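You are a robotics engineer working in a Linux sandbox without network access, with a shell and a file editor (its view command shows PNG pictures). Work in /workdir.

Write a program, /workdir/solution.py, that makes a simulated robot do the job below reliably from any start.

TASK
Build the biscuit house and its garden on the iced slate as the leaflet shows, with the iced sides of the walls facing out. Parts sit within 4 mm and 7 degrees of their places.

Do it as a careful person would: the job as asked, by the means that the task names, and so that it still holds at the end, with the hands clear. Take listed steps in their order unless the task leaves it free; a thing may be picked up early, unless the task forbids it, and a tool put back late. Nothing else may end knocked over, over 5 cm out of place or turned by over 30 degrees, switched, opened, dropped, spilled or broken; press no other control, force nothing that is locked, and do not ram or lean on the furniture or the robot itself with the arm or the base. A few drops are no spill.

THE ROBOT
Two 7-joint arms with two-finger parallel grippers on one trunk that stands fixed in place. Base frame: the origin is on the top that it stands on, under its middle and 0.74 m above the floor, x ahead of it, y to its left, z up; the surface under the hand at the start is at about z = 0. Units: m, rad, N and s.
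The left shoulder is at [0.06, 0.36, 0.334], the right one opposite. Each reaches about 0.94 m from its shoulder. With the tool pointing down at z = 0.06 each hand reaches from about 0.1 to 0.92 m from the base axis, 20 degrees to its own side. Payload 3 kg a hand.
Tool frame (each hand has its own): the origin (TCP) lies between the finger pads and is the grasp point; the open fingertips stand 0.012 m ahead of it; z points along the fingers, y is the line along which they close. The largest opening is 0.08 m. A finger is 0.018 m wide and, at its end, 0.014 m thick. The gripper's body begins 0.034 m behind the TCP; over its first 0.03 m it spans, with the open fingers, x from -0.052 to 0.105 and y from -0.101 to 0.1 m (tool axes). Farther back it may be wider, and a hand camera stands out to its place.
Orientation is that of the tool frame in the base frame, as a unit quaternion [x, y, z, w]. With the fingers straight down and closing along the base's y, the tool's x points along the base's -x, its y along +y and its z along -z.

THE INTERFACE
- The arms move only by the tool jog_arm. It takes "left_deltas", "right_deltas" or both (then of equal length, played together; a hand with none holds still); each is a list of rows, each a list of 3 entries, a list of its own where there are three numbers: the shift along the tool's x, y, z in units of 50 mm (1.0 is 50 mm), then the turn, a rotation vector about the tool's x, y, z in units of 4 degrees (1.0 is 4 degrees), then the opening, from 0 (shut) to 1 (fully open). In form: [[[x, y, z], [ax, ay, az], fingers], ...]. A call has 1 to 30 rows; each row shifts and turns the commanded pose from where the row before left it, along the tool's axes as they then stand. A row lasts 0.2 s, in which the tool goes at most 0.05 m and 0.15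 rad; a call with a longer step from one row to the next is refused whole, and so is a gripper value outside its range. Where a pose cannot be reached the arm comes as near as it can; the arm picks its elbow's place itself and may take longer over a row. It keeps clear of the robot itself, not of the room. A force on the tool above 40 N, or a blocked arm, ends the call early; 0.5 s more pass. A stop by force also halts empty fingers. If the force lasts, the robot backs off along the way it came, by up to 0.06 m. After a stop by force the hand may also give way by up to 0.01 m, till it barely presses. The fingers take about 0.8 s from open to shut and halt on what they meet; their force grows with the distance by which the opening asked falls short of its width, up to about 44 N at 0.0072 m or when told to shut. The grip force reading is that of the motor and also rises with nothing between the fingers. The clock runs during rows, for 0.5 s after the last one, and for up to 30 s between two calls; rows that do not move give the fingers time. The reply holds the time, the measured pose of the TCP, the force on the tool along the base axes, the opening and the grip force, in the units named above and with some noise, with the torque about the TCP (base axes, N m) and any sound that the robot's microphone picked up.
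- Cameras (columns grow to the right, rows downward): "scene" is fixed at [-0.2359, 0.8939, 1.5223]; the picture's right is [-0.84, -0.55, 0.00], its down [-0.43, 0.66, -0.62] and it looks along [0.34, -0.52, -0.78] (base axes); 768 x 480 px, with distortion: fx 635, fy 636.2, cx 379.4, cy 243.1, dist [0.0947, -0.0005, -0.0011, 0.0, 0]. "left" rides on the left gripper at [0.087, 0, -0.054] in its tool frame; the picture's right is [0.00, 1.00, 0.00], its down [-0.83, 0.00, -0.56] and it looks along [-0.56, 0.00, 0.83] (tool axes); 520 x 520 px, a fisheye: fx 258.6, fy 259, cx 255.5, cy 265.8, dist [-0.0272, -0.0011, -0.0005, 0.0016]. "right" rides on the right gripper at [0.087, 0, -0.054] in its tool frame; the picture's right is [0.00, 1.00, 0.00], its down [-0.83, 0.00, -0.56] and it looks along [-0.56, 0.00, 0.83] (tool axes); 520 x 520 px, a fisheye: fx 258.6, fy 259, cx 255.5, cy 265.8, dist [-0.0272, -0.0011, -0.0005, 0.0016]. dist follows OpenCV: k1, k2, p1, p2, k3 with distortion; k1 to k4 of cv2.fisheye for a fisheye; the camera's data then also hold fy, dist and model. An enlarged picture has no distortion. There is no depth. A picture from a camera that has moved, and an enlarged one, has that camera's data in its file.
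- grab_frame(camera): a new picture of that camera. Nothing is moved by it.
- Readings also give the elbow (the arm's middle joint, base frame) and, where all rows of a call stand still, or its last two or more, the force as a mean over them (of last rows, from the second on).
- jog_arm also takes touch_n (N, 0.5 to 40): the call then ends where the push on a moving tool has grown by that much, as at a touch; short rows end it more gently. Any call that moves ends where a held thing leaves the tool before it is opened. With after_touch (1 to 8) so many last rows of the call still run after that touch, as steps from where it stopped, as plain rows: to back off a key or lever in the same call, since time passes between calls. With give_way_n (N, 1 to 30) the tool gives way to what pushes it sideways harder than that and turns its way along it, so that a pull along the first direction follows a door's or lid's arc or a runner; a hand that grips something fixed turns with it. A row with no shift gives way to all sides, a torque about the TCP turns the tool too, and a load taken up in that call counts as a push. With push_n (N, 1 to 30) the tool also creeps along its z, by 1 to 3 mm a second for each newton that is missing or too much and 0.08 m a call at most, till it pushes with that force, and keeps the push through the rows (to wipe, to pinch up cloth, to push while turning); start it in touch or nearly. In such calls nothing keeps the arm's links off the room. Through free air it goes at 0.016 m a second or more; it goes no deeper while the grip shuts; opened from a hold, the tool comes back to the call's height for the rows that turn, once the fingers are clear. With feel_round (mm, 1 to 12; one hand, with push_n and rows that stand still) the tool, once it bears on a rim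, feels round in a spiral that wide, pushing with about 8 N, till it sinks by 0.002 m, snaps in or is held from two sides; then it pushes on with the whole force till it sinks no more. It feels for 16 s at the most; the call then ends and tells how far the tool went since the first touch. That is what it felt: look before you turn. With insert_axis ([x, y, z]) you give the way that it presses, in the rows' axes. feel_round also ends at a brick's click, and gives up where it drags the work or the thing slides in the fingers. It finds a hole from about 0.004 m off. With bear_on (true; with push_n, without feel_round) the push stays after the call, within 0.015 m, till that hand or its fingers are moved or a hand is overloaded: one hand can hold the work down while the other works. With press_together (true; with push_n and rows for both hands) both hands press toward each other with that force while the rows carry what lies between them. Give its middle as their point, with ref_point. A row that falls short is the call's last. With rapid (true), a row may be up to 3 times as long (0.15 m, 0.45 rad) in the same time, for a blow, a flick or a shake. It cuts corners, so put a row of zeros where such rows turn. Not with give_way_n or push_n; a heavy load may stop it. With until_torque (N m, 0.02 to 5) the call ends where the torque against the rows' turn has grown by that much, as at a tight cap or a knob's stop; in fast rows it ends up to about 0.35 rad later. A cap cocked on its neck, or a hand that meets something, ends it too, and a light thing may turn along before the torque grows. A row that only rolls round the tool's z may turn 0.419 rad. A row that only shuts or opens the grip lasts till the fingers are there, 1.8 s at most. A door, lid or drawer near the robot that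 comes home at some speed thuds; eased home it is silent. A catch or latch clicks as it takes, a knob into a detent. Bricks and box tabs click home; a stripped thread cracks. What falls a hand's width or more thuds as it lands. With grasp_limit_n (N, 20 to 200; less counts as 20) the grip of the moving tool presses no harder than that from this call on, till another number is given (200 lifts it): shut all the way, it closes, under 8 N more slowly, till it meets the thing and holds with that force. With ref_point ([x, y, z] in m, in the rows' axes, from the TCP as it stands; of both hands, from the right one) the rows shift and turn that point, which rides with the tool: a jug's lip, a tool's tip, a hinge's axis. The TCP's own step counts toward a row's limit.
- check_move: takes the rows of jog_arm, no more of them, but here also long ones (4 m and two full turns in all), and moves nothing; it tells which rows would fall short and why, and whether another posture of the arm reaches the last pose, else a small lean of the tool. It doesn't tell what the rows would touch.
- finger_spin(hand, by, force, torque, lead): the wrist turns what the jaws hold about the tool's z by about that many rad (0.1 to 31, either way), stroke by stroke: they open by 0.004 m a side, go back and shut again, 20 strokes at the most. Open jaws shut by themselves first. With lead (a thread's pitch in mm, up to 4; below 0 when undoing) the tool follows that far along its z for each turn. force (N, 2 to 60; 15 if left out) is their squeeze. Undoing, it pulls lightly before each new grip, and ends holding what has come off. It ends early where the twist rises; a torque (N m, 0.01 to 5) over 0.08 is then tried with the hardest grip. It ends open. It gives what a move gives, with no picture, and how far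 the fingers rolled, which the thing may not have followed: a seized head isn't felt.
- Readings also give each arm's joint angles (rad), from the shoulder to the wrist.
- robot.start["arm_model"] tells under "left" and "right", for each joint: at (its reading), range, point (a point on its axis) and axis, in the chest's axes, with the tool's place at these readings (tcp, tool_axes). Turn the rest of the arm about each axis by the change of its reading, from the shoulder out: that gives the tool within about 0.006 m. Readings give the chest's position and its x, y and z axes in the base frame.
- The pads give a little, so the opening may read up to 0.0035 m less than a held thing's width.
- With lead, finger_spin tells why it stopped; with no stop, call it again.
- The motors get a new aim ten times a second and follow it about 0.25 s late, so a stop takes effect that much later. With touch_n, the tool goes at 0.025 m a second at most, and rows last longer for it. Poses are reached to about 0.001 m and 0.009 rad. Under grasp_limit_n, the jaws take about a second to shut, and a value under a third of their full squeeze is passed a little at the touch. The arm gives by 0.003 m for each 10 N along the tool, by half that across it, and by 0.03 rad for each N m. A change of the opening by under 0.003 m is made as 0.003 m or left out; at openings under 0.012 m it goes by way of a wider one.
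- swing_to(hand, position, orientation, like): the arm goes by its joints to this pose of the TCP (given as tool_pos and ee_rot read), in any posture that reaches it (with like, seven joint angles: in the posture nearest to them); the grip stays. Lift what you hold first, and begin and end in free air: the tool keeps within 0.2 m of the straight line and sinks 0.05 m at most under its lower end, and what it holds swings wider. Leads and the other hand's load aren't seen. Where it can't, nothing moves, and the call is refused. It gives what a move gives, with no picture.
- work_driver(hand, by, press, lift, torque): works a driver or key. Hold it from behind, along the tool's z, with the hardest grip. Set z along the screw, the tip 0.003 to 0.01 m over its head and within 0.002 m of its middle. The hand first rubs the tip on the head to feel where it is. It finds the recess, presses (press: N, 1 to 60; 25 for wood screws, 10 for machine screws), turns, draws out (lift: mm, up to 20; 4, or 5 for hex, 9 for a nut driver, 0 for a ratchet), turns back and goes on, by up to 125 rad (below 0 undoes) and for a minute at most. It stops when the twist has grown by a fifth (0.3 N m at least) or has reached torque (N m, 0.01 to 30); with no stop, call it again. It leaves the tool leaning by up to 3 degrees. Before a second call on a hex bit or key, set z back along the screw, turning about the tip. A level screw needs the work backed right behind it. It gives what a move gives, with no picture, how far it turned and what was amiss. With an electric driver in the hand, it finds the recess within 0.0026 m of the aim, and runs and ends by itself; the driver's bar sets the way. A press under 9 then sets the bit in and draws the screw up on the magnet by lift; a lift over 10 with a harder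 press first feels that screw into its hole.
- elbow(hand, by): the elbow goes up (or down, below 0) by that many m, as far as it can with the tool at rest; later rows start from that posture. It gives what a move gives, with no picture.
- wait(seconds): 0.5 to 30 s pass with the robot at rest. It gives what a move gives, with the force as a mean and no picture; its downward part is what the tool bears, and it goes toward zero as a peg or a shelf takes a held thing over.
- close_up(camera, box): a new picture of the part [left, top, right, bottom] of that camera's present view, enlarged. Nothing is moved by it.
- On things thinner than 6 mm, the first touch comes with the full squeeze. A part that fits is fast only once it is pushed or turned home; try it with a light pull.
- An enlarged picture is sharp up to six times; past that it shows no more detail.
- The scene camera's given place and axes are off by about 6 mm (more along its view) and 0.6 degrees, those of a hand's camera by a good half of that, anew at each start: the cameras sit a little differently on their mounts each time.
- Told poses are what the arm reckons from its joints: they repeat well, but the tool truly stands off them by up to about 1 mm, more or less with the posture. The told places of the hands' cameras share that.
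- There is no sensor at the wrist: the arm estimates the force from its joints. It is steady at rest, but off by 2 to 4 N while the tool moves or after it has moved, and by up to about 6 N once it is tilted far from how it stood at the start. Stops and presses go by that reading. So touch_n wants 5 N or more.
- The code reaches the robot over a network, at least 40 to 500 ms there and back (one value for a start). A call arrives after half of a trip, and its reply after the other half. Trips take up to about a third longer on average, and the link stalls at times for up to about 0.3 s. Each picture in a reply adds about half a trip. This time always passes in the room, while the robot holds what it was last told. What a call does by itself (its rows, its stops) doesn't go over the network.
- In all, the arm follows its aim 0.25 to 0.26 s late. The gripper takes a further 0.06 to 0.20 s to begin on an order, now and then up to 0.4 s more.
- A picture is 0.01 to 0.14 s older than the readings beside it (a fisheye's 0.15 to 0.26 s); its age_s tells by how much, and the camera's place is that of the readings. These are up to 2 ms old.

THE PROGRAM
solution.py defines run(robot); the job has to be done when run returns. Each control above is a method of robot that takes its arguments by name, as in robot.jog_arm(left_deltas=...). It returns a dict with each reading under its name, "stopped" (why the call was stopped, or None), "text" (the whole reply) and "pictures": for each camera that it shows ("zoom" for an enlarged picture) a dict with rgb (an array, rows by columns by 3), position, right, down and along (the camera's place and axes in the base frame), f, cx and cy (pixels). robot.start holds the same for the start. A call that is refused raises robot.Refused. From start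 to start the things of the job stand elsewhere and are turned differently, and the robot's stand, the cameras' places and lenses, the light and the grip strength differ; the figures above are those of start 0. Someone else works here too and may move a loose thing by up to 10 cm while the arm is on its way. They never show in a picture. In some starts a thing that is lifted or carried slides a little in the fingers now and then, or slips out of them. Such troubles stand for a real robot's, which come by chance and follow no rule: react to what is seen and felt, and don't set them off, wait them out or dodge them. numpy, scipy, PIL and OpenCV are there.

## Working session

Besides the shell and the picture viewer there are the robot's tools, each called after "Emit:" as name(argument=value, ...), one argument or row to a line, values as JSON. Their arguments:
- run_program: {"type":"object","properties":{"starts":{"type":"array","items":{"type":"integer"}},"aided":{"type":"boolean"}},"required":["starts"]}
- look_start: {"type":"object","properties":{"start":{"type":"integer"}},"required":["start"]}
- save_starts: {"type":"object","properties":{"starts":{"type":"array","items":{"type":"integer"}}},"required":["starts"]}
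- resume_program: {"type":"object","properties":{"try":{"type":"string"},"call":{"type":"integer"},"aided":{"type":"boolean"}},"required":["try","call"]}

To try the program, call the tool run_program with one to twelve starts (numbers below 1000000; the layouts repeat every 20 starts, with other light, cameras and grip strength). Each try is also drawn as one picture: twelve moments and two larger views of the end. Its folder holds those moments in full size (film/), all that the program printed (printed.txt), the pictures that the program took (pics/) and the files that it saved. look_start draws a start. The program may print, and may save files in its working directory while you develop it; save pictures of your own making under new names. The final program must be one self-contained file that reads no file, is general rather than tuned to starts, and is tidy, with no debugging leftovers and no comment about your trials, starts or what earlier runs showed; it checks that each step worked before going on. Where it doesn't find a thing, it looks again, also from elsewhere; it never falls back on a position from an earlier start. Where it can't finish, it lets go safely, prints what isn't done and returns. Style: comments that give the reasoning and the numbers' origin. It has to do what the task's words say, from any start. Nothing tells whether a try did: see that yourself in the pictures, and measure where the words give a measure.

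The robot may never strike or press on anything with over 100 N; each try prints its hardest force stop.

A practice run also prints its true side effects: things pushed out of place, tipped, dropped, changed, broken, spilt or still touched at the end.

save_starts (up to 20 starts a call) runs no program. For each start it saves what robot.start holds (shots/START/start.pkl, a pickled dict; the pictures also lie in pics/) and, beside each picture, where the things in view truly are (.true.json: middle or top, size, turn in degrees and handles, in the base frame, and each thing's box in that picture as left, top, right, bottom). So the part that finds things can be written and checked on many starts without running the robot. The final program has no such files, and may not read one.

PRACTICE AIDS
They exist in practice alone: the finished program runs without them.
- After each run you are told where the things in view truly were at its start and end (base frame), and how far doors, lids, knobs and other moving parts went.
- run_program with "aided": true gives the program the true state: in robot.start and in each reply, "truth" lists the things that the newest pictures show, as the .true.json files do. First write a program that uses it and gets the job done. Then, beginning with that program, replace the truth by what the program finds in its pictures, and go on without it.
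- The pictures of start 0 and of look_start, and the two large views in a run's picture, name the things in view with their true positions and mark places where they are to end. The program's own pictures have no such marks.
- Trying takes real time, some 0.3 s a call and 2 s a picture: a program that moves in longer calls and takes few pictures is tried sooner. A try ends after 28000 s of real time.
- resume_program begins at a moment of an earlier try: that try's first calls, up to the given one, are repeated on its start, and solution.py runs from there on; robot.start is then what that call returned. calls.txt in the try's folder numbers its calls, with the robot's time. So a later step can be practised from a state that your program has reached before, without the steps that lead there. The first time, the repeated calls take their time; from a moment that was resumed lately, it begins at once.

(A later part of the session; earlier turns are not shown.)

```bash
cd /workdir; cat src/g_parts.py
```

```text
# ---------------------------------------------------------------- measuring a part

def outline(kind, pose, view):
    """Points, tangents and outward directions of the part's outline in this view, in its own frame."""
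    mesh = kind.mesh
    sight = apply(inv(pose), view.position) - mesh.points
    rim = ((mesh.normals_a * sight).sum(1) > 0) != ((mesh.normals_b * sight).sum(1) > 0)
    return mesh.points[rim], mesh.tangents[rim], (mesh.normals_a + mesh.normals_b)[rim]


def silhouette(kind, pose, view):
    mask = np.zeros(view.rgb.shape[:2], np.uint8)
    corners = view.project(apply(pose, np.concatenate(kind.mesh.faces)))
    corners = np.int32(16 * np.clip(corners, -2000, 2000))
    for face in np.split(corners, np.cumsum([len(f) for f in kind.mesh.faces])[:-1]):
        cv2.fillPoly(mask, [face], 1, shift=4)
    return mask


def match_part(kind, pose, view, reach, solids):
    """Looks for the part's outline within `reach` (m): steps in colour that have its colour inside.
    On a roof it also looks for the piping: bright lines about 2 mm wide."""
    points, tangents, outward = outline(kind, pose, view)
    rim, R, size = len(points), pose[:3, :3].T, view.pixel_size(apply(pose, kind.middle))
    reach = max(1.5, reach / size)
    layers = [np.float32(view.rgb), view.likeness(kind.colours)]
    if kind is ROOF and unit(view.position - pose[:3, 3]) @ pose[:3, 2] > 0.2:
        points, tangents = np.r_[points, ROOF_PIPING[0]], np.r_[tangents, ROOF_PIPING[1]]
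        outward = np.r_[outward, np.cross(ROOF_PIPING[1], Z)]
        fine, broad = (cv2.GaussianBlur(layers[0][..., 2], (0, 0), max(0.5, 0.0005 / size) * k) for k in (1, 3))
        layers.append(fine - broad)
    pixels, normals, offsets, values = profiles(view, np.dstack(layers), apply(pose, points), tangents @ R,
                                                outward @ R, reach)
    own = cv2.blur(values[..., 3], (3, 1))
    inside, outside = np.roll(own, 5, 1), np.roll(own, -5, 1)
    strength = norm(slope(values[..., :3]), axis=2) * inside * (1 - 0.8 * outside) / 2
    strength[rim:] = values[rim:, :, -1] / 3
    seen = view.sees(apply(pose, points), solids)
    seen[:rim] &= sample(silhouette(kind, pose, view), pixels + 2 * normals)[:rim] == 0
    return Matches(view, pose, points[seen], pixels[seen], normals[seen], offsets, strength[seen], reach)


def refine(kind, pose, views, spreads, solids, frame=None):
    """Fits the part's outline in all views; gives its pose and how well they agree with it.
    `spreads` are the shifts and turns to be expected in `frame` (by default at the part's middle)."""
    frame = pose @ shift(*kind.middle) if frame is None else frame
    in_frame, spreads = inv(frame) @ pose, np.array(spreads)
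    six = best_guess([match_part(kind, pose, view, 0.007, solids) for view in views],
                     lambda six: [frame @ nudge(six) @ in_frame] * len(views), spreads)
    for reach in (0.002, 0.0013, 0.001):
        matches = [match_part(kind, frame @ nudge(six) @ in_frame, view, reach, solids) for view in views]
        six = solve(lambda six: np.concatenate([softened(m.misses(frame @ nudge(six) @ in_frame)) for m in matches]),
                    spreads, six)
    pose = frame @ nudge(six) @ in_frame
    return pose, agreement(matches, pose)


def search(kind, poses, shifts, views, solids):
    """Tries each pose at each shift. Gives the best score and pose; a score of 1 means the part's
    colour all along the inside of its outline and nowhere outside."""
    scores, counts = np.zeros((len(poses), len(shifts))), np.zeros((len(poses), 1))
    for view in views:
        middle = apply(poses[0], kind.middle)
        size = view.pixel_size(middle)
        image = cv2.GaussianBlur(view.likeness(kind.colours), (0, 0), max(0.7, 0.001 / size))
        moves = (view.project(middle + shifts) - view.project(middle))[:, None]
        for i, pose in enumerate(poses):
            edge = outline(kind, pose, view)
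            points, tangents, outward = (a[::len(a) // 50 + 1] @ pose[:3, :3].T for a in edge)
            pixels, normals = edge_normals(view, points + pose[:3, 3], tangents, outward)
            seen = view.is_open(pixels) & ~solids.hide(view.position, points + pose[:3, 3])
            pixels, across = pixels[seen] + moves, max(1.5, 0.002 / size) * normals[seen]
            scores[i] += (sample(image, pixels - across) - sample(image, pixels + across)).sum(1)
            counts[i] += seen.sum()
    scores /= np.maximum(counts, 20)
    i, j = np.unravel_index(scores.argmax(), scores.shape)
    return scores[i, j], shift(*shifts[j]) @ poses[i]


def lattice(*axes):
    return np.stack(np.meshgrid(*axes), -1).reshape(-1, 3)


def disc(middle, radius):
    return middle + radius * np.array([X, Y, -X, -Y])


def steps(half, step):
    return np.arange(-half, half + step / 2, step)


def quality(kind, pose, agreed, views, solids):
    """0.4 to 0.7 for a part where it is, under 0.3 for any other fit."""
    return agreed * search(kind, [pose], np.zeros((1, 3)), views, solids)[0]


# ---------------------------------------------------------------- finding things on the bench

def evidence(views, colours, height, known=()):
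    """How well all views agree that these colours lie at this height over each spot of the bench.
    A view counts by the number of its pixels there, and not where it shows a known part."""
    total = weights = 0.0
    for view in views:
        unexplained = 1 - sum((silhouette(part.kind, part.pose, view) for part in known), np.uint8(0)).clip(0, 1)
        image = np.dstack(np.broadcast_arrays(view.likeness(colours), np.float32(unexplained)))
        values, seen = from_above(view, image, height)
        weight = seen * values[..., 1] * (view.lens.focal[0] / ((BENCH - view.position) ** 2).sum(2)) ** 2
        total, weights = total + weight * np.log(0.15 + 0.85 * values[..., 0]), weights + weight
    return np.where(weights > 1, (np.exp(total / np.maximum(weights, 1)) - 0.15) / 0.85, 0)


def likely_spots(kind, image, area, count):
    """The poses at which the part's footprint fits that evidence best."""
    def pattern(x, y):
        distance = kind.solids.distance(np.dstack([x, y, 0 * x + kind.slice]))
        inside, ring = distance < 0.0005, (distance > 0.004) & (distance < 0.010)
        return inside / inside.sum() - ring / ring.sum()

    turns = [0.0] if len(kind.turns) > 2 else np.radians(np.arange(0, 180, 4))
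    scores, yaws = match_pattern(image, pattern, turns, kind.radius + 0.012)
    scores[~area], spots = 0, []
    while len(spots) < count and scores.max() > 0.1:
        spots.append(best_spot(scores, yaws))
        scores[kind.solids.at(spots[-1]).distance(BENCH + kind.slice * Z) < 0.012] = 0
    return spots


def slightly_turned(kind, pose):
    degrees = [0] if kind.is_round else [0, -15, 15, 30] if kind in STARS else [0, -3, 3, -6, 6]
    return [pose @ turn(radians(angle) * Z) for angle in degrees]


def stances_at(kind, spot, at_step):
    """The ways the part may rest at a spot, as lists of poses: upright first; then, for a loose
    part, lying on its side or (a star) leaning on a board's edge."""
    upright = slightly_turned(kind, raised(spot, kind.rest))
    if not kind.is_loose or kind in STARS and not at_step:
        return [upright]
    if kind.is_round:
        lying = shift(z=kind.mesh.points[:, 0].max()) @ ALONG_X @ shift(*-kind.middle)
        return [upright, [spot @ turn(yaw * Z) @ lying for yaw in around(12)]]
    leaning = [spot @ turn(a * Z) @ shift(z=0.005) @ turn(0.35 * Y) @ turn(-a * Z) for a in around(6)]
    return [upright, [pose for lean in leaning for pose in slightly_turned(kind, lean)]]


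def examine(kind, stances, views, solids):
    """The best fit of this kind of part near any of these stances, as (quality, pose)."""
    middle = apply(stances[0][0], kind.slice * Z)
    views = sorted((v for v in views if v.sees(middle[None])[0]), key=lambda v: v.pixel_size(middle))[:5]
    solids = solids.near(middle, 0.15)
    shifts = lattice(steps(0.009, 0.003), steps(0.009, 0.003), [0])
    best = 0.0, stances[0][0]
    for rank, poses in enumerate(stances if views else []):
        score, pose = search(kind, poses, shifts, views, solids + kind.rack.at(poses[0]))
        for _ in range(0 if kind.is_loose else 2):      # a long part's spot may be far off along it
            score, pose = search(kind, slightly_turned(kind, pose), shifts, views, solids + kind.rack.at(pose))
        if score > max(0.12, 0.8 * best[0]):
            lift, tilt = (0.0005, 0.02) if pose[2, 2] > 0.999 else (0.005, 0.2)
            pose, agreed = refine(kind, pose, views, [0.005, 0.005, lift, tilt, tilt, 0.1], solids + kind.rack.at(pose))
            rating = quality(kind, pose, agreed, views, solids + kind.rack.at(pose)) * (0.9 if rank else 1)
            best = max(best, (rating, pose), key=lambda fit: fit[0])
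    return best


def decoration(part, views, solids):
    """The shares of icing and of red on a biscuit's front (first row) and back."""
    x, z = np.meshgrid(steps(0.03, 0.001), np.arange(0.014, 0.046, 0.001))
    shares = []
    for side in (-1, 1):
        points = apply(part.pose, np.c_[x.ravel(), np.full(x.size, side * 0.004), z.ravel()])
        totals = np.array([0, 0, 100.0])
        for view in views:
            facing = unit(view.position - part.middle) @ part.pose[:3, 1] * side
            if facing > 0.15:
                pixels = view.project(points[view.sees(points, solids)])
                weight = facing * (0.001 / view.pixel_size(part.middle)) ** 2
                totals += weight * np.array([sample(view.likeness("sugar"), pixels).sum(),
                                             sample(view.likeness("red"), pixels).sum(), len(pixels)])
        shares.append(totals[:2] / totals[2])
    return np.array(shares)


def find_boards(views):
    """The two boards that the parts come on, by their paler wood."""
    def pattern(x, y):
        inside = within(x, y, BOARD_HALF) & ~within(x, y, BOARD_HALF, -0.015)
        band = within(x, y, BOARD_HALF, 0.015) & ~within(x, y, BOARD_HALF)
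        return inside / inside.sum() - band / band.sum()

    paler = evidence(views, "board", BOARD_TOP) - evidence(views, "table", BOARD_TOP)
    scores, yaws = match_pattern(paler, pattern, np.radians(np.arange(0, 180, 1.5)), 0.215)
    return [best_spot(np.where(side * BENCH[..., 1] > 0, scores, -1), yaws) for side in (1, -1)]


def find_table_edges(views, boards):
    """The y at which the table's wood ends, going outwards from the left and from the right board."""
    xs, ys = BENCH[:, 0, 0], BENCH[0, :, 1]
    is_wood = np.median(evidence(views, "table board wafer biscuit", 0.0)[(0.15 < xs) & (xs < 0.5)], 0) > 0.25
    return [side * np.min(side * ys[~is_wood & (side * (ys - board[1, 3]) > BOARD_HALF[1] + 0.03)], initial=0.66)
            for side, board in zip((1, -1), boards)]


# ---------------------------------------------------------------- what stands where

class Part:
    def __init__(self, kind, pose):
        self.kind, self.pose = kind, pose
        self.place = None       # set once it sits at its place on the slate

    @property
    def middle(self):
        return apply(self.pose, self.kind.middle)

    @property
    def solids(self):
        return self.kind.solids.at(self.pose)

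    @property
    def is_upright(self):
        return self.pose[2, 2] > math.cos(radians(4))

    def rest_at(self, pose, floor):
        """Takes a measured pose. A tilt of a few degrees is noise or play in a rack, and so are a few
        millimetres between it and the floor. A round part's own turn means nothing: one that lies
        gets a level y axis, to be gripped along it."""
        self.pose = pose
        if self.is_upright:
            self.pose = planar(*self.middle, yaw_of(pose)) @ shift(*-self.kind.middle)
        elif self.kind.is_round:
            self.pose = pose @ turn(math.atan2(pose[2, 1], pose[2, 0]) * Z)
        over = apply(self.pose, self.kind.mesh.points)[:, 2].min() - floor
        for height in (0.0, self.kind.rest):
            if abs(over - height) < 0.003:
                self.pose = raised(self.pose, height - over)
                break


def furniture(far, right):
    """The fixed things round the bench, measured from the boards' far edge and the table's right one."""
    return union([
        box((-1, 1), (-1, -0.009), (0, 0.109)), box((-1, 1), (-1, -0.07), (0, 0.28)),     # counter, things on it
        box((0.20, 1), (-1, 0.17), (0, 2)),                                               # wall
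        box((0, 1), (-1, 0), (0.54, 2)), box((0.06, 1), (-1, -0.05), (0.42, 2)),          # shelves, brackets
        box((0.045, 0.25), (0.10, 0.32), (0, 0.045)),                                     # cloth
        box((0.010, 0.25), (0.32, 0.62), (0, 0.085)),                                     # basket
        box((0, 0.1), (0.62, 1.07), (0, 0.305)).at(shift(0.035) @ turn(radians(31) * Y))  # leaflet
    ]).at(shift(far, right))


class Scene:
    """All that is known to stand on and round the bench."""

    def __init__(self, arms):
        # The arms' columns are 0.085 in radius, and the robot keeps its hands 0.025 away from them.
        self.columns = MAST + union(post(0.108, (0, 0.4)).at(shift(*arm.kinematics.shoulder[:2])) for arm in arms)
        self.slate, self.boards, self.racks, self.parts = None, [], Solids(), []
        self.dead_ends = []     # the poses that an arm has failed to reach, each with that arm
        self.area = np.ones(BENCH.shape[:2], bool)
        # Until the bench has been seen, the hands stay high and away from its far side and its right.
        self.room = union([box((0, 1.2), 1.2, (-0.1, 0.13)), box((0.58, 1.2), 1.2, (0, 0.27)),
                           box(1.2, (-1.2, -0.54), (0, 0.28)), box((0.65, 1.2), (-1.2, -0.30), (0, 2)),
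                           box((0.45, 1.2), (-1.2, -0.50), (0.54, 2))])

    def read_bench(self, views):
        self.boards = find_boards(views)
        left, right = find_table_edges(views, self.boards)
        self.room = furniture(max(board[0, 3] for board in self.boards) + BOARD_HALF[0], right)
        self.area = ((self.room + self.columns.grown(-0.02)).distance(BENCH + 0.02 * Z) > 0) & (BENCH[..., 1] < left)
        self.room += box(1.2, 1.2, (-0.1, 0))

    def set_slate(self, pose):
        """What is built moves with the slate."""
        for part in self.parts:
            if part.place:
                part.pose = pose @ inv(self.slate) @ part.pose
        self.slate = pose

    def solids(self, without=None):
        """Everything but the part in a hand and the one given."""
        return union([self.room, self.racks] + [box(*BOARD_HALF, (0, BOARD_TOP)).at(b) for b in self.boards]
                     + ([] if self.slate is None else [SLATE_SOLIDS.at(self.slate)]) + [self.part_solids(without)])

    def part_solids(self, without=None):
        return union(part.solids for part in self.parts if part is not without)

    def trunk(self):
        """The stick, once it stands in its socket."""
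        return next((part for part in self.parts if part.place and part.kind is STICK), None)

    def floor(self, point):
        """The height of table, board or icing under a point."""
        tops = [BOARD_TOP for board in self.boards if within(*apply(inv(board), point)[:2], BOARD_HALF)]
        return max(tops + [ICING_TOP * within(*apply(inv(self.slate), point)[:2], ICING_HALF)])

    def lay(self, part, pose):
        part.rest_at(pose, self.floor(apply(pose, part.kind.middle)))

    def free_spots(self, part):
        """Level spots on the bench with the most room round them, where both hands work at ease."""
        solids, spots = self.solids(without=part), []
        for point in lattice(np.arange(0.27, 0.47, 0.02), np.arange(-0.42, 0.43, 0.02), [0.0]):
            floors = {self.floor(p) for p in disc(point, part.kind.radius + 0.015)}
            point[2] = max(floors)
            low, high = solids.above(point[2] + 0.002).distance(point + np.outer([0.004, 0.06], Z))
            if len(floors) == 1 and point[2] < ICING_TOP and low > part.kind.radius + 0.015:
                spots.append((min(low, 0.07) + min(high, 0.15), tuple(point)))
        best = []
        for _, point in sorted(spots, reverse=True):
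            if all(math.dist(point, other) > 0.07 for other in best):
                best.append(point)
        return best

    def likely_stances(self, kinds, views):
        """Where the colours seen on the bench suggest these parts, as (kind, stances)."""
        maps = {}
        for kind in dict.fromkeys(kinds):
            key = kind.colours, kind.slice + kind.rest + (BOARD_TOP / 2 if kind.is_loose else BOARD_TOP)
            if key not in maps:
                maps[key] = evidence(views, *key, [p for p in self.parts if p.kind.colours == kind.colours])
            # Any dark speck resembles the thin stick, while nothing else is as green as a star.
            count = sum(k.colours == kind.colours for k in kinds) + (15 if kind is STICK else 1 if kind in STARS else 3)
            for spot in likely_spots(kind, maps[key], self.area, count):
                at_step = len({self.floor(p) for p in disc(spot[:3, 3], kind.radius + 0.006)}) > 1
                yield kind, stances_at(kind, raised(spot, self.floor(spot[:3, 3])), at_step)

    def find(self, kinds, candidates, views, least):
        """Adds as many of these parts as it finds with at least this quality; a kind may come twice.
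        The best fits choose first, so that no wall is taken for a piece of a gable, nor a small
        star for a large one."""
        taken = self.part_solids()
        fits = [(*examine(kind, stances, views, taken), kind) for kind, stances in candidates if kind in kinds]
        found, missing = [], list(kinds)
        for rating, pose, kind in sorted(fits, key=lambda fit: -fit[0]):
            part = Part(kind, pose)
            is_new = kind in missing and self.part_solids(self.trunk()).distance(part.middle) > 0.003
            note("fit", kind.name, round(rating, 2), pose[:3, 3].round(4), is_new and rating > least)
            if is_new and rating > least:
                self.lay(part, pose)
                found.append(part)
                missing.remove(kind)
                self.parts.append(part)
                if self.floor(part.middle) == BOARD_TOP and part.is_upright:
                    self.racks += kind.rack.at(part.pose)
        return found
```

```bash
cd /workdir; cat dev/mk.sh dev/hooks.py dev/lib.py dev/t20.py dev/ed.py; cat /tmp/a.py; cat dev/p9.py
```

```text
cd /workdir && cat src/*.py dev/hooks.py $1 > solution.py && python -c "import ast;ast.parse(open('solution.py').read())" && python -m pyflakes solution.py 2>/dev/null | grep -v redefinition | head


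# ---- development hooks
import pickle,time,traceback,os
np.set_printoptions(precision=4,suppress=True,linewidth=200)
LOG=open('log.txt','w');CALLS=[0];T0=time.time();CLOCK=[0]
os.makedirs('k',exist_ok=True)
TROUBLES=[0]
def note(*w):
    TROUBLES[0]+=w[0]=='TROUBLE'
    print('%4d'%CALLS[0],*w,file=LOG,flush=True)
def show(T): return '['+' '.join('%.1f'%v for v in np.r_[T[:3,3]*1000,np.degrees(rotvec_of(T))])+']'
def freeze(v): return {k:x for k,x in v.__dict__.items() if k not in('open_pixels','colour_odds')}|{'lens':v.lens.__dict__,'eye':{k:x for k,x in v.eye.__dict__.items() if k!='lens'},'robot_bodies':v.robot_bodies.__dict__,'rgb':cv2.imencode('.png',v.rgb)[1]}
def keep(tag,kind,pose,views,solids):
    pickle.dump((tag,kind.name,pose,[freeze(v) for v in views],solids.__dict__),open('k/%04d_%s_%s.pkl'%(CALLS[0],tag,kind.name.replace(' ','')),'wb'))
TRACE=open('trace.txt','w')
USUAL=('head pan','clock','left_','right_','chest','stops so far','left joints allow','right joints allow')
CAP=[7500];MAXT=[4]
class Cap(BaseException): pass
_call=Arm.call
def call(self,control,**a):
    CALLS[0]+=1
    if time.time()-T0>CAP[0] or TROUBLES[0]>MAXT[0]: raise Cap()
    try: r=_call(self,control,**a)
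    except Trouble:
        note('SLIP at',control,self.hand,show(self.pose),'other',show(self.other.pose),'clock',CLOCK[0]);raise
    CLOCK[0]=r.get('clock',CLOCK[0])
    odd=[l for l in r['text'].splitlines() if not l.startswith(USUAL)]
    print(CALLS[0],CLOCK[0],round(time.time()-T0),control,self.hand,show(self.pose),self.joints,a.get('like') and np.array(a['like']),self.gap,r.get(self.hand+'_ft_force'),odd if control not in('close_up','grab_frame') else '',file=TRACE,flush=True)
    if control not in('close_up','grab_frame','check_move') and odd: note('   !!',control,self.hand,' | '.join(odd)[:330],'F',r.get(self.hand+'_ft_force'),'gap',self.gap)
    return r
Arm.call=call
_read=Scene.read_bench
def read_bench(self,views):
    keep('survey',WALL,self.slate,views,self.part_solids());_read(self,views)
Scene.read_bench=read_bench
def all_places(b): return b.places
def dump_state(b):
    s=b.scene;P=all_places(b)
    pickle.dump(dict(eyes=[(a.eye.correction,a.eye.white) for a in b.arms],slate=s.slate,boards=s.boards,racks=s.racks.__dict__,room=s.room.__dict__,area=s.area,joints=[a.joints for a in b.arms],
        parts=[(p.kind.name,p.pose,P.index(p.place) if p.place in P else None) for p in s.parts],done=[p.part is not None for p in P]),open('k/%04d_state.pkl'%CALLS[0],'wb'))
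def load_state(b,f):
    d=pickle.load(open(f,'rb'));s=b.scene;P=all_places(b);K={p.kind.name:p.kind for p in P}
    for a,e in zip(b.arms,d['eyes']):a.eye.correction,a.eye.white=e
    s.slate,s.boards,s.area=d['slate'],d['boards'],d['area'];s.racks=Solids();s.racks.__dict__.update(d['racks']);s.room=Solids();s.room.__dict__.update(d['room'])
    s.parts=[]
    for p,x in zip(P,d['done']):p.part=x or None
    for n,T,i in d['parts']:
        p=Part(K[n],T);s.parts.append(p)
        if i is not None:p.place=P[i];P[i].part=p;P[i].is_done=True
    return d
_fill=Builder.fill
def fill(self,place):
    dump_state(self);note('== FILL',place.kind.name,'clock',CLOCK[0],'real',round(time.time()-T0));return _fill(self,place)
Builder.fill=fill
def layout(robot):
    return min(range(20),key=lambda n:norm(np.subtract(pickle.load(open('/workdir/shots/%d/start.pkl'%n,'rb'))['left_tool_pos'],robot.start['left_tool_pos'])))
_run=run
def run(robot):
    note('cwd',os.getcwd(),'layout',int(os.getcwd().split('start')[-1].split('_')[0])%20)
    try:_run(robot)
    except Cap: note('CAP');print('dev cap')
    except Exception: note(traceback.format_exc());print(traceback.format_exc()[-600:])
    note('END real',round(time.time()-T0),'cpu',round(time.process_time()),'MB',__import__('resource').getrusage(0).ru_maxrss//1000)
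import glob,pickle,json,os,sys,time,types
import numpy as np
np.set_printoptions(precision=4,suppress=True,linewidth=170)
for _f in sorted(glob.glob('/workdir/src/*.py')): exec(compile(open(_f).read(),_f,'exec'),globals())
def start_of(n): return pickle.load(open(f'/workdir/shots/{n%20}/start.pkl','rb'))
def truth(n):
    al={}
    for f in glob.glob(f'/workdir/shots/{n%20}/pics/*.true.json'):
        for x in json.load(open(f))['things']: al[(x['name'],tuple(x['centre']))]=x
    return list(al.values())
def thaw(d,eye):
    v=View.__new__(View);v.__dict__.update(d);l=Lens.__new__(Lens);l.__dict__.update(d['lens']);v.lens=l
    b=Solids();b.__dict__.update(d['robot_bodies']);v.robot_bodies=b;v.eye=eye;return v
def load_survey(d):
    eyes={};out=[]
    for h,t,v in pickle.load(open(d+'/views.pkl','rb')):
        if h not in eyes:
            e=Eye.__new__(Eye);e.mount=inv(v['tool'])@v['told'];e.correction=np.eye(4);e.white=np.ones(3,np.float32);eyes[h]=e
        w=thaw(v,eyes[h]);w.lens.centre=w.lens.centre+(0 if w.lens.bend is None else np.array(FISHEYE_OFFSET));w.tag=t;w.hand=h;out.append(w)
    return out,eyes
SURVEYS=sorted(glob.glob('/workdir/runs/009_start*')+glob.glob('/workdir/runs/010_start*'))
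def num(d): return int(d.split('start')[-1].split('_')[0].split('/')[0])
def save(ims,cols=None,f='/workdir/pics/m.png'):
    ims=[np.uint8(np.clip(i,0,255)) for i in ims];ims=[np.dstack([i]*3) if i.ndim==2 else i for i in ims]
    cols=cols or len(ims);h=max(i.shape[0] for i in ims);w=max(i.shape[1] for i in ims)
    m=np.zeros((h*((len(ims)+cols-1)//cols),w*cols,3),np.uint8)
    for k,i in enumerate(ims):m[k//cols*h:k//cols*h+i.shape[0],k%cols*w:k%cols*w+i.shape[1]]=i
    cv2.imwrite(f,m[...,::-1])
def six(T): return np.r_[T[:3,3]*1000,np.degrees(rotvec_of(T))].round(2)
KINDS={'door gable':DOOR_GABLE,'round window gable':WINDOW_GABLE,'biscuit wall':WALL,'biscuit roof':ROOF,'wafer roll':ROLL,'chocolate stick':STICK,'large star biscuit':STARS[0],'medium star biscuit':STARS[1],'small star biscuit':STARS[2],'tiny star biscuit':STARS[3],'meringue tip':TIP,'sugar snowman':SNOWMAN,'biscuit fence':FENCE}
def true_parts(n):
    out=[]
    for x in truth(n):
        if x['name'] in KINDS:
            k=KINDS[x['name']];y=radians(x['yaw']+(90 if k is ROLL else 0));z=x['centre'][2]-x['size'][2]/2
            out.append((k,planar(*x['centre'][:2],z,y),x))
    return out
def calibrated(d):
    f=d+'/cal.pkl';vs,eyes=load_survey(d)
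    if not os.path.exists(f):
        r={}
        for h in HANDS:
            mine=[v for v in vs if v.hand==h]
            s=calibrate(eyes[h],[v for v in mine if v.tag in('mid','calz','b0','b1','b3')],spot_slate(mine[0]));r[h]=(eyes[h].correction,s)
        pickle.dump(r,open(f,'wb'))
    r=pickle.load(open(f,'rb'))
    for h in HANDS:
        eyes[h].correction=r[h][0];g=np.array([(x,y,ICING_TOP) for x in np.arange(.03,.06,.004) for y in np.arange(-.03,.08,.004)])
        eyes[h].white=white_of([v for v in vs if v.hand==h and v.tag=='calz'],r[h][1])
    return vs,eyes,r['left'][1]
def mask(v,k,T):
    m=np.zeros(v.rgb.shape[:2],np.uint8)
    for f in k.mesh.faces: cv2.fillPoly(m,[np.int32(v.project(apply(T,f))*8)],1,shift=3)
    return m

PAL={'biscuit':(200,80,0),'wafer':(255,255,0),'chocolate':(120,0,200),'green':(0,220,0),'meringue':(0,255,255),'sugar':(255,255,255),'red':(255,0,0),'board':(110,110,110),'table':(60,60,60)}
def classes(v): return sum(v.likeness(k)[...,None]*np.float32(c) for k,c in PAL.items())

def overlay(v,k,T,size=260,solids=Solids(),rad=None):
    c=v.project(apply(T,k.middle));r=(rad or k.radius*1.25)/v.pixel_size(apply(T,k.middle));sc=size/(2*r)
    M=np.float32([[sc,0,size/2-sc*c[0]],[0,sc,size/2-sc*c[1]]]);im=cv2.warpAffine(v.rgb,M,(size,size),flags=cv2.INTER_CUBIC)
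    m=match_part(k,T,v,.001,solids);P=outline(k,T,v)[0]
    for p in v.project(apply(T,P)): cv2.circle(im,tuple(np.int32((M@np.r_[p,1])*8).tolist()),6,(0,0,255),-1,shift=3)
    for p,e in zip((m.pixels+m.peaks[:,None]*m.normals)[m.found],m.misses(T)): cv2.circle(im,tuple(np.int32((M@np.r_[p,1])*8).tolist()),6,(0,255,0) if abs(e)<2.5 else (255,0,0),-1,shift=3)
    return im[::-1,::-1].copy()

class FakeRobot:
    def __init__(s,n): s.start=start_of(n)
def true_scene(n):
    T={x['name']:x for x in truth(n)};sc=Scene([])
    g=T['door gable'];s=T['chocolate stick'];sl=T['iced slate']
    G=planar(*g['centre'][:2],0,radians(g['yaw']+90));S=planar(*s['centre'][:2],0,radians(s['yaw']+90))
    sc.boards=[G@shift(-.036,-.052),S@shift(-.1,.095)];sc.slate=planar(*sl['centre'][:2],0,radians(sl['yaw']))
    sc.room=furniture(max(b[0,3] for b in sc.boards)+.14,-.58 if g['centre'][1]<.33 else -.53 if n==15 else -.48)+box(1.2,1.2,(-.1,0))
    for k,P,x in true_parts(n):
        if k is ROOF:P[2,3]=.018
        if k is TIP and x['tilt']>45:P=shift(*x['centre'])@turn(-1.02*Z)@ALONG_X@shift(*-k.middle)
        sc.parts.append(Part(k,P));sc.racks+=k.rack.at(P)
    have=[p.kind for p in sc.parts]
    for k,P in((TIP,S@shift(-.09,0,.01)),(SNOWMAN,G@shift(-.135,-.13,.01)),(STARS[3],S@shift(-.18,0,.01))):
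        if k not in have and sc.part_solids().distance(P[:3,3]+.005*Z)>.02:sc.parts.append(Part(k,P))
    return sc

ALLK={k.name:k for k in KINDS.values()}
def kept(run,call,tag=''):
    f=sorted(glob.glob('/workdir/runs/%s*/k/%04d_%s*.pkl'%(run,call,tag)))[0]
    tag,name,pose,vs,sol=pickle.load(open(f,'rb'));out=[]
    for d in vs:
        e=Eye.__new__(Eye);e.__dict__.update(d['eye']);v=thaw(d,e);v.rgb=cv2.imdecode(d['rgb'],1);out.append(v)
    S=Solids();S.__dict__.update(sol);return ALLK[name],pose,out,S
def dots(im,M,px,col,r=6):
    for p in px:
        if abs(p).max()<3000: cv2.circle(im,tuple(np.int32((M@np.r_[p,1])*8).tolist()),r,col,-1,shift=3)
def rect(half,z,mid=(0,0),n=40):
    t=np.linspace(-1,1,n);o=np.ones(n);return np.c_[np.r_[np.c_[t,o],np.c_[t,-o],np.c_[o,t],np.c_[-o,t]]*half+mid,np.full(4*n,z)]
def crop(v,c,rad,size):
    p=v.project(c);r=rad/v.pixel_size(c);sc=size/(2*r);M=np.float32([[sc,0,size/2-sc*p[0]],[0,sc,size/2-sc*p[1]]])
    return cv2.warpAffine(v.rgb,M,(size,size),flags=cv2.INTER_CUBIC),M
def ov(run,call,tag='',size=520,rad=None):
    k,T,vs,S=kept(run,call,tag);return [overlay(v,k,T,size,S,rad) for v in vs]
def ovs(run,call,slate=None,tag='',size=520,rad=None):
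    k,T,vs,S=kept(run,call,tag);out=[]
    for v in vs:
        im=overlay(v,k,T,size,S,rad)[::-1,::-1].copy()
        if slate is not None:
            _,M=crop(v,apply(T,k.middle),rad or k.radius*1.25,size)
            m=match_slate(v,slate,.0007,S.only(S.poses[:,2,3]>.03)+k.solids.at(T));P=apply(slate,slate_edges(apply(inv(slate),v.position))[0])
            dots(im,M,v.project(P),(255,0,255));e=np.abs(m.misses(slate))<2;mp=(m.pixels+m.peaks[:,None]*m.normals)[m.found];dots(im,M,mp[e],(0,255,255));dots(im,M,mp[~e],(255,128,0))
        out.append(im[::-1,::-1])
    return out
def state(run,call=None):
    fs=sorted(glob.glob('/workdir/runs/%s*/k/*_state.pkl'%run));f=fs[-1] if call is None else [x for x in fs if int(x.split('/')[-1][:4])<=call][-1]
    return pickle.load(open(f,'rb'))
class KinRobot:
    class Refused(Exception): pass
    def __init__(s,n): s.start=start_of(n);s.swings=[]
def builder(run,call,n=None):
    d=state(run,call);b=Builder(KinRobot(num(run) if n is None else n));s=b.scene;P=[p for st in b.steps for p in st];K={p.kind.name:p.kind for p in P}
    for a,e,q in zip(b.arms,d['eyes'],d['joints']):a.eye.correction,a.eye.white=e;a.joints=q;a.pose=a.kinematics.forward(q)[0][0]
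    s.slate,s.boards,s.area=d['slate'],d['boards'],d['area'];s.racks=Solids();s.racks.__dict__.update(d['racks']);s.room=Solids();s.room.__dict__.update(d['room'])
    for p,x in zip(P,d['done']):p.part=x or None
    for nm,T,i in d['parts']:
        p=Part(K[nm],T);s.parts.append(p)
        if i is not None:p.place=P[i];P[i].part=p;P[i].is_done=True
    return b,P
def swing_stats(a,q0,q1):
    Q=np.linspace(q0,q1,25);t,sp=a.kinematics.forward(Q);o=a.other.bodies()
    skin=COARSE_BODY_SKIN@np.swapaxes(t[:,:3,:3],1,2)+t[:,None,:3,3]
    def c(S): return min(S.distance(skin).min(),(S.distance(sp[:,MOVING_LINKS])-RADII[MOVING_LINKS]).min())
    p=t[:,:3,3];return np.array([c(o),c(MAST),a.kinematics.self_clearance(t,sp).min(),norm(p-np.linspace(p[0],p[-1],25),axis=1).max(),min(p[0,2],p[-1,2])-p[:,2].min(),a.kinematics.slack(q1),np.abs(q1-q0).max()])
import re
def at_call(run,call):
    """Builder with the scene of the last fill and the joints at this call."""
    b,P=builder(run,call);A={a.hand:a for a in b.arms}
    for l in open('/workdir/runs/%s/trace.txt'%run):
        w=l.split()
        if int(w[0])>call:break
        a=A[w[4]];a.joints=np.array(re.findall(r'\[([^\]]*)\]',l)[1].split(),float);a.pose=a.kinematics.forward(a.joints)[0][0]
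    return b,P
def parts_of(arm,q,S):
    t,sp=arm.kinematics.forward(q);skin=COARSE_BODY_SKIN@np.swapaxes(t[:,:3,:3],1,2)+t[:,None,:3,3]
    return np.round([S.distance(skin).min(),(S.distance(sp[:,MOVING_LINKS])-RADII[MOVING_LINKS]).min()],3)
exec(open('/workdir/dev/lib.py').read())
def true_builder(n):
    b=Builder(KinRobot(n));t=true_scene(n);t.columns=b.scene.columns;b.scene.__dict__.update(t.__dict__);return b
def breakdown(b,P,p,way):
    sc=b.scene;S=sc.solids(without=p)+sc.columns;a=P.arm;F=b.scene.solids()+MAST
    tk=[backed_off(p.pose@P.grasp,d) for d in(APPROACH,.025,0)];end=a.kinematics.forward(P.putting[-1])[0][0]
    sp=min((turn(x*Z) for x in p.kind.turns),key=lambda s:apart(sc.slate@way[-1]@s@P.grasp,end)[1]);pu=[sc.slate@w@sp@P.grasp for w in way]
    g=[c for G,w,c in grasps(p) if np.allclose(G,P.grasp)][0]
    return 'g%.1f c%.1f,%.1f k%.1f,%.1f'%(g,crowding(tk[1:],P.width+2*FINGER_ROOM,S,p.solids),crowding([backed_off(pu[-1],.025)]+pu[1:],P.width+2*RELEASE_ROOM,S),column(a,tk[::2],F)[0],column(a,[pu[0],pu[-1]],F)[0])
if __name__=='__main__':
  for n in map(int,sys.argv[1:]):
    b=true_builder(n);sc=b.scene;o=[];t0=time.time()
    for pl in b.places:
            c=[p for p in sc.parts if p.kind is pl.kind and not p.place]
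            if not c:continue
            P,p=min([(b.plan(p,pl.way),p) for p in c],key=lambda q:q[0].cost if q[0] else 99)
            lean=P and np.degrees(np.arctan2(P.grasp[2,0],-P.grasp[2,2]))
            o.append(pl.kind.name[:6]+(' %s %.1f/%.0f (%s)'%(P.arm.hand[0],P.cost,lean,breakdown(b,P,p,pl.way)) if P else ' NONE!!! %s'%p.pose[:3,3].round(3))) if not P or P.cost>2.5 else 0
            p.pose=sc.slate@pl.pose;p.place=pl
    print(n,round(time.time()-t0),'; '.join(o),flush=True)
def sub(f,a,b):
    f='/workdir/src/'+f;s=open(f).read();assert s.count(a)==1,(f,a[:60],s.count(a));open(f,'w').write(s.replace(a,b))
def between(f,a,b,new):
    f='/workdir/src/'+f;s=open(f).read();i=s.index(a);j=s.index(b,i) if b else len(s);open(f,'w').write(s[:i]+new+s[j:])
__name__='x';exec(open('/workdir/dev/t20.py').read())
seen=set()
for n in map(int,sys.argv[1:]):
    b=true_builder(n);s=b.scene
    for pl in b.places[:6]:
        p=next(p for p in s.parts if p.kind is pl.kind and not p.place);p.pose=s.slate@pl.pose;p.place=pl;pl.part=p
    part=next(p for p in s.parts if p.kind is ROLL);out=[]
    for xs in ((0,),(-.012,.012),(-.024,.024),(-.055,.055)):
        ROLL.grips=[g for x in xs for g in grips(around(2),.012,.014,x)];ROLL.leans=np.radians(range(-50,60,10))
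        plan=b.plan(part,b.places[6].way)
        out.append(plan and '%s %.1f %s'%(plan.arm.hand[0],plan.cost,six(plan.grasp)[[0,3,4,5]].round()))
    print(n,part.pose[:2,3].round(3),round(math.degrees(yaw_of(s.slate))),*out,flush=True)

START=int(os.getcwd().split('start')[-1].split('_')[0])
CAP[0]=3000
class Done(Trouble):pass
rng=np.random.default_rng(START)
U=rng.uniform
CUR=[None,0]
def fing(self,o,limit,n=4):
    self.opening=o
    return self.call('jog_arm',**{self.hand+'_deltas':[[[0,0,0],[0,0,0],o/MAX_GAP]]*n},grasp_limit_n=limit)
def g(self): return '%.1f %.1f'%(1000*self.gap,self.squeeze)
def true(self,name):
    r=self.call('grab_frame',camera=self.hand)
    t=r['truth'];t=t.get('things',t) if isinstance(t,dict) else t
    if isinstance(t,dict): t=sum((v if isinstance(v,list) else v.get('things',[]) for v in t.values()),[])
    x=[x for x in t if x['name']==name]
    return (np.round(1000*apply(inv(self.pose),x[0]['centre']),0).tolist(),x[0].get('tilt'),x[0]['size']) if x else None
def roof(self):
    mode=CUR[1]
    for i in range(22):
        fing(self,0.028,200,1)
        if mode: fing(self,0.0176,200,1)
        a=g(self);fing(self,0,20);b=g(self);self.rest()
        note('X roof',mode,a,'|',b,'|',g(self))
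    fing(self,0.03,200,1);self.move(backed_off(self.pose,0.06));note(true(self,'biscuit roof'));raise Done()
def light(self,w):
    name=CUR[0].name;T=self.pose.copy()
    for i in range(10):
        fing(self,w+U(0.008,0.011),200,1);ask=w-U(0.0004,0.0007);fing(self,ask,200);a=g(self);self.rest();b=g(self)
        if i==0:note('X first',true(self,name))
        self.move(raised(T,0.004),pace=CREEP);c=g(self);t1=true(self,name)
        self.move(shift(0,0,0.003)@self.pose,raised(T,0.004),shift(0,0,0.003)@self.pose,raised(T,0.004),pace=FAST);t2=true(self,name)
        note('X',name,'%.2f'%(1000*ask),a,'|',b,'|',c,'|',g(self),t1 and t1[:2],t2)
        self.move(T,pace=CREEP);self.settle(T)
    fing(self,0.03,200,1);self.move(backed_off(self.pose,0.06));raise Done()
_sf=Arm.set_fingers
def sf(self,opening):
    if opening==0: roof(self)
    _sf(self,opening)
Arm.set_fingers=sf
Arm.pinch=light
def build(self):
    R=[p for p in self.scene.parts if p.kind is ROOF]
    for i,part in enumerate(R+[p for p in self.scene.parts if p.kind.is_fragile]):
        try:
            CUR[:]=part.kind,i
            for _ in range(3):
                plan=self.plan(part,next(p for p in self.places if p.kind is part.kind).way) or self.plan(part,[inv(self.scene.slate)@raised(part.pose,h) for h in (0.03,0.02,0.01)])
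                note('PLAN',part.kind.name,plan.arm.hand,show(plan.grasp))
                self.grip(plan,part)
        except Done:pass
        except Exception as e:note('FAILED',repr(e))
Builder.build=build
Builder.finish=lambda self:None
```

```bash
cd /workdir; cat src/h_paths.py; ls runs | tail -50; df -h . | tail -1
```

```text
# ---------------------------------------------------------------- ways through the room

TRAVEL_HEIGHT = 0.24    # the finished house is 0.12 high, and a gable hangs 0.08 under the TCP
LOW_TRAVEL_HEIGHT = 0.16    # where the arm can't go straight up that far
OPTICAL_AXIS = radians(56)      # below the horizon, with the fingers straight down
# Postures of either arm that hold its hand about 0.43 high, ever farther out at its side of the bench.
PARKING = np.array([(-0.5, -0.8, 0, 2.6, 0, 1.3, 0), (-1.1, -0.3, 0, 2.1, 0, 1.3, 0), (-1.7, 0.2, 0, 1.5, 0, 1.4, 0)])
ARM_ROOM = 0.03         # between the two arms; the robot itself stops them at about 0.015


def viewpoint(arm, target, heading, pitch, distance):
    """The tool's pose that shows the target from this direction, leaning as little as it can."""
    lean = np.clip(0.0, pitch - OPTICAL_AXIS - radians(22), pitch - OPTICAL_AXIS + radians(8))
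    T = tool_down(heading, lean)
    sight = math.cos(pitch) * level(heading) - math.sin(pitch) * Z
    T[:3, 3] = target - distance * sight - T[:3, :3] @ arm.eye.mount[:3, 3]
    return T


def at_travel_height(pose):
    return raised(pose, max(0.0, TRAVEL_HEIGHT - pose[2, 3]))


def shortfall(value, wanted):
    """0 where the value is as wanted, rising to 1 where it is nil."""
    return np.clip(1 - value / wanted, 0, None) ** 2


def posture_chain(arm, poses, solids, other):
    """The best postures for straight moves through these poses, as (cost, postures), or None.
    `other` are the other arm's bodies.

    During such moves the arm keeps near its present posture, so the first one decides them all.
    """
    kinematics = arm.kinematics
    starts = kinematics.postures(poses[0])
    chain = kinematics.follow(starts[kinematics.slack(starts) > 0.07][::2], poses)
    if not len(chain):
        return None
    flat = chain.reshape(-1, 7)
    tools, spheres = kinematics.forward(flat)
    own = kinematics.self_clearance(tools, spheres) - 0.03      # the robot itself stops at about 0.025
    links = (solids.distance(spheres[:, MOVING_LINKS]) - RADII[MOVING_LINKS]).min(1) - 0.01
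    room = clearance(arm, flat, other.near(poses[-1][:3, 3], 0.45), with_load=False) - ARM_ROOM
    cost = (flat ** 2 @ [0.04, 0, 0.12, 0, 0.15, 0, 0] + shortfall(kinematics.slack(flat), 0.35)
            + 2 * shortfall(np.array([own, links, room]), 0.04).sum(0))
    cost[(own < 0) | (links < 0) | (room < 0)] = np.inf
    cost = cost.reshape(chain.shape[:2]).max(1) + 0.02 * norm(chain[:, 0] - arm.joints, axis=1)
    return (cost.min(), chain[cost.argmin()]) if np.isfinite(cost.min()) else None


def clearance(arm, joints, solids, with_load=True):
    """How far hand, load and links stay from the solids, for each posture."""
    tools, spheres = arm.kinematics.forward(joints)
    skin = np.r_[COARSE_BODY_SKIN, finger_skin(round(arm.gap, 2), 0.05)]
    if arm.load and with_load:
        skin = np.r_[skin, apply(inv(arm.grasp), arm.load.kind.skin[::3])]
    points = skin @ np.swapaxes(tools[:, :3, :3], 1, 2) + tools[:, None, :3, 3]
    return np.minimum(solids.distance(points).min(1),
                      (solids.distance(spheres[:, MOVING_LINKS]) - RADII[MOVING_LINKS]).min(1))


def route(arm, goal, solids):
    """Postures that lead to the goal on straight lines between the joint angles, or None.
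    Random trees grow from both ends, mostly by way of the folded arm, until they meet; then the way
    is shortened. The hand stays low and keeps pointing down: high over its shoulder, the robot
    would choose quite another posture than the one asked for."""
    kinematics, chance, ends = arm.kinematics, np.random.default_rng(0), np.array([arm.joints, goal])

    def margins(line):
        tools, spheres = kinematics.forward(line)
        return np.c_[clearance(arm, line, solids), kinematics.self_clearance(tools, spheres),
                     tools[:, 2, 3], -tools[:, 2, 3], -tools[:, 2, 2]]

    least = np.minimum([0.03, 0.03, TRAVEL_HEIGHT - 0.05, -0.56, 0.5],
                       margins(ends).min(0) - [0.004, 0.004, 0.05, 0.03, 0.3])

    def advance(a, b):
        """The farthest that the arm gets from a towards b, less a margin where it is blocked."""
        line = np.linspace(a, b, int(norm(b - a) / 0.1) + 3)
        blocked = (margins(line) < least).any(1)
        return line[max(0, blocked.argmax() - 2)] if blocked.any() else b

    def grow(tree, aim):
        branch = min(tree, key=lambda way: norm(way[-1] - aim))
        tree.append(branch + [advance(branch[-1], aim)])
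        return tree[-1]

    trees = [[arm.joints]], [[goal]]
    for i in range(150):
        aim = ends[0] + chance.uniform(size=7) * (ends[1] - ends[0])
        aim[1:6] += chance.uniform() * (PARKING[0] - aim)[1:6]
        aim += min(0.2 + i / 100, 0.8) * chance.normal(size=7) * [1, 0.5, 0.7, 0.5, 0.5, 0.5, 1]
        first = grow(trees[i % 2], np.clip(aim, kinematics.low + 0.2, kinematics.high - 0.2)) if i else trees[0][0]
        second = grow(trees[1 - i % 2], first[-1])
        if second[-1] is first[-1]:
            way, short = (first + second[-2::-1])[::(-1) ** i], []
            while len(way) > 1:
                way = way[next((k for k in range(len(way) - 1, 1, -1) if advance(way[0], way[k]) is way[k]), 1):]
                short.append(way[0])
            return short
    return None


def is_direct(arm, start, end):
    """Whether swing_to has no reason to leave this line in joint space: the tool must keep within
    0.2 m of the straight way and sink less than 0.05 m."""
    path = arm.kinematics.forward(np.linspace(start, end, 11))[0][:, :3, 3]
    bow = norm(path - np.linspace(path[0], path[-1], 11), axis=1).max()
    return bow < 0.12 and path[:, 2].min() > min(path[0, 2], path[-1, 2]) - 0.03


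def swing_along(arm, end, retries=2):
    """Follows a line in joint space, in halves where it is not direct or the robot refuses it.
    Gives up where the arm lands in another posture, from which the line may not be free."""
    start = arm.joints
    if is_direct(arm, start, end):
        if arm.swing(end):
            return np.abs(arm.joints - end).max() < 0.25
        retries -= 1
    return retries >= 0 and swing_along(arm, (start + end) / 2, retries) and swing_along(arm, end, retries)


class Pilot:
    """Brings the arms from one place to another, clear of the scene and of each other."""

    def __init__(self, scene):
        self.scene = scene

    def go(self, arm, goal):
        self.rise(arm)
        other = arm.other.bodies()
        for _ in range(3 if clearance(arm, goal, other)[0] > 0.7 * ARM_ROOM else 0):
            # The shoulder's housing may have to turn close by the other hand.
            before, fixed = arm.joints, self.scene.solids() + MAST
            postures = route(arm, goal, fixed + other) or route(arm, goal, fixed + other.grown(-0.012))
            if postures and all(swing_along(arm, end) for end in postures):
                return True
            if np.allclose(arm.joints, before, atol=0.02):
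                break
        note("no route", arm.hand)
        return False

    def rise(self, arm):
        """Takes a low hand straight up; to the full height only if its posture allows that."""
        top, height = at_travel_height(arm.pose), arm.pose[2, 3]
        if height < TRAVEL_HEIGHT - 0.04 and len(arm.kinematics.follow(arm.joints[None], [arm.pose, top])):
            arm.move(top)
        elif height < LOW_TRAVEL_HEIGHT - 0.01:
            arm.move(raised(arm.pose, LOW_TRAVEL_HEIGHT - height))

    def make_room(self, arm, postures, wanted):
        """Parks the other arm as far out as it takes to leave this much room round these postures."""
        other = arm.other
        rooms = [clearance(arm, postures, other.bodies(q)).min(initial=wanted) for q in [other.joints, *PARKING]]
        for room, parking in sorted(zip(rooms[1:], PARKING), key=lambda option: -option[0]):
            if room < rooms[0] + 0.005 or self.go(other, parking):
                return

    def visit(self, arm, postures):
        """Goes to the first posture, with room made for all of them. Where the way there is blocked,
        more room is made, and at last the arm starts anew from its own side."""
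        self.rise(arm)
        self.make_room(arm, np.r_[postures, np.linspace(arm.joints, postures[0], 8)[2:]], 0.07)
        if self.go(arm, postures[0]):
            return True
        self.go(arm, PARKING[0])
        self.make_room(arm, np.r_[postures, np.linspace(arm.joints, postures[0], 8)[2:]], 0.15)
        return self.go(arm, postures[0])

    def go_to_one_of(self, arm, choices, keep_clear=None):
        """Goes to the best of these (cost, pose) pairs. The other arm makes room, unless the
        room that it needs is given."""
        solids, options = self.scene.solids() + MAST, []
        for cost, pose in sorted(choices, key=lambda choice: choice[0]):
            if len(options) > 1 and options[0][0] < cost + 0.1:
                break
            other = keep_clear or arm.other.bodies(PARKING[-1])
            chain = posture_chain(arm, [pose], solids, other)
            if chain and clearance(arm, chain[1], solids + other)[0] > 0.04:
                options = sorted(options + [(cost + chain[0], chain[1])], key=lambda option: option[0])
        return any(self.go(arm, postures[0]) if keep_clear else self.visit(arm, postures)
                   for _, postures in options[:4])
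019_start42
019_start43
019_start44
019_start45
019_start46
019_start47
020_start44
020_start47
021_start48
021_start49
021_start51
021_start52
021_start54
021_start55
021_start58
021_start59
021_start60
021_start65
022_start43
022_start47
022_start49
022_start51
023_start61
023_start63
023_start66
023_start67
023_start68
023_start70
023_start71
023_start72
023_start74
023_start77
024_start43
024_start47
024_start49
024_start70
025_start43
025_start49
025_start51
025_start70
026_start43
026_start49
026_start51
026_start70
027_start61
027_start63
027_start66
027_start77
028_start61
028_start77
/dev/vda        252G  7.6G   74G  10% /
```

```bash
cd /workdir; cat dev/p10.py; grep -c . runs/028_start61/log.txt; grep " X " runs/028_start61/log.txt | cut -c1-200 | awk 'NR%6==0' | head -40
```

```text
def run(robot):
    for h in HANDS:
        def go(o,n=1):
            r=robot.jog_arm(**{h+'_deltas':[[[0,0,0],[0,0,0],o/80]]*n},grasp_limit_n=200);return 1000*r[h+'_finger_gap']
        for wide in (24,19.4,80):
            out=[]
            for a in np.arange(12.6,14.9,0.15):
                w=go(wide);out.append('%.1f'%go(a))
            note(h,wide,'%.1f'%w,' '.join(out))
        go(0);out=[]
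        for a in np.arange(12.6,14.9,0.15):
            w=go(a+10);out.append('%.1f'%go(a))
        note(h,'after0 +10',' '.join(out));out=[]
        for a in np.arange(18.6,20.9,0.15):
            w=go(a-4);out.append('%.1f'%go(a))
        note(h,'opening',' '.join(out));go(30)
        note(h,'creep',' '.join('%.1f'%go(a) for a in np.arange(26,18,-0.4)))
12
```

```bash
cd /workdir; grep -n "fing(self" dev/p5.py dev/p6.py dev/p7.py dev/p8.py | cut -c1-220; grep " X " runs/027_start63/log.txt | grep -v roof | cut -c1-200 | head -24
```

```text
 245 X first None
 249 X meringue tip 19.30 17.2 18.2 | 16.8 17.6 | 16.8 17.6 | 16.8 17.7 None None
 258 X meringue tip 19.45 19.9 0.1 | 19.9 0.0 | 19.9 0.2 | 19.9 0.0 None None
 269 X meringue tip 19.55 19.9 0.1 | 19.9 0.0 | 19.9 0.0 | 19.9 0.1 None None
 279 X meringue tip 19.51 19.9 0.0 | 19.9 0.1 | 19.9 0.1 | 19.9 0.0 None None
 288 X meringue tip 19.30 18.7 0.1 | 18.7 0.1 | 18.7 0.1 | 18.7 0.0 None None
 299 X meringue tip 19.45 19.9 0.1 | 19.9 0.1 | 19.9 0.1 | 19.9 0.1 None None
 310 X meringue tip 19.49 19.9 0.1 | 19.9 0.1 | 19.9 0.1 | 19.9 0.1 None None
 318 X meringue tip 19.50 19.9 0.0 | 19.9 0.2 | 19.9 0.0 | 19.9 0.0 None None
 329 X meringue tip 19.58 19.9 0.0 | 19.9 0.0 | 19.9 0.0 | 19.9 0.0 None None
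 340 X meringue tip 19.49 19.9 0.1 | 19.9 0.0 | 19.9 0.0 | 19.9 0.1 None None
 357 X first ([37.0, -1.0, 47.0], 11, [0.014, 0.12, 0.014])
 361 X wafer roll 13.34 13.3 0.9 | 13.3 0.3 | 13.3 0.6 | 13.3 1.0 ([35.0, 0.0, 49.0], 12) ([35.0, 0.0, 48.0], 12, [0.014, 0.12, 0.014])
 369 X wafer roll 13.45 13.7 0.9 | 13.7 0.7 | 13.7 0.4 | 13.7 0.9 ([35.0, 0.0, 48.0], 12) ([35.0, -1.0, 48.0], 11, [0.014, 0.12, 0.014])
 380 X wafer roll 13.59 13.7 0.2 | 13.7 0.1 | 13.7 0.1 | 13.7 0.2 ([36.0, -1.0, 49.0], 12) ([35.0, 0.0, 49.0], 12, [0.014, 0.12, 0.014])
 389 X wafer roll 13.47 13.7 0.0 | 13.7 0.2 | 13.7 0.0 | 13.7 0.0 ([34.0, 0.0, 49.0], 11) ([35.0, -1.0, 50.0], 11, [0.014, 0.12, 0.014])
 400 X wafer roll 13.36 13.7 0.2 | 13.7 0.1 | 13.7 0.0 | 13.7 0.1 ([34.0, 0.0, 49.0], 11) ([35.0, -1.0, 50.0], 7, [0.014, 0.12, 0.014])
 408 X wafer roll 13.45 13.7 0.1 | 13.7 0.1 | 13.7 0.1 | 13.7 0.0 ([35.0, 0.0, 50.0], 11) ([35.0, -1.0, 50.0], 11, [0.014, 0.12, 0.014])
 419 X wafer roll 13.43 13.7 0.0 | 13.7 0.1 | 13.7 0.1 | 13.7 0.1 ([34.0, -1.0, 50.0], 11) ([35.0, -1.0, 50.0], 11, [0.014, 0.12, 0.014])
 428 X wafer roll 13.47 13.7 0.1 | 13.7 0.1 | 13.7 0.0 | 13.7 0.1 ([35.0, -1.0, 50.0], 11) ([35.0, -1.0, 51.0], 11, [0.014, 0.12, 0.014])
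 436 X wafer roll 13.32 13.7 0.1 | 13.7 0.1 | 13.7 0.1 | 13.7 0.1 ([35.0, -2.0, 50.0], 11) ([35.0, -2.0, 50.0], 11, [0.014, 0.12, 0.014])
 445 X wafer roll 13.38 13.7 0.1 | 13.7 0.1 | 13.7 0.1 | 13.7 0.0 ([35.0, -2.0, 50.0], 11) ([35.0, -2.0, 51.0], 11, [0.014, 0.12, 0.014])
```

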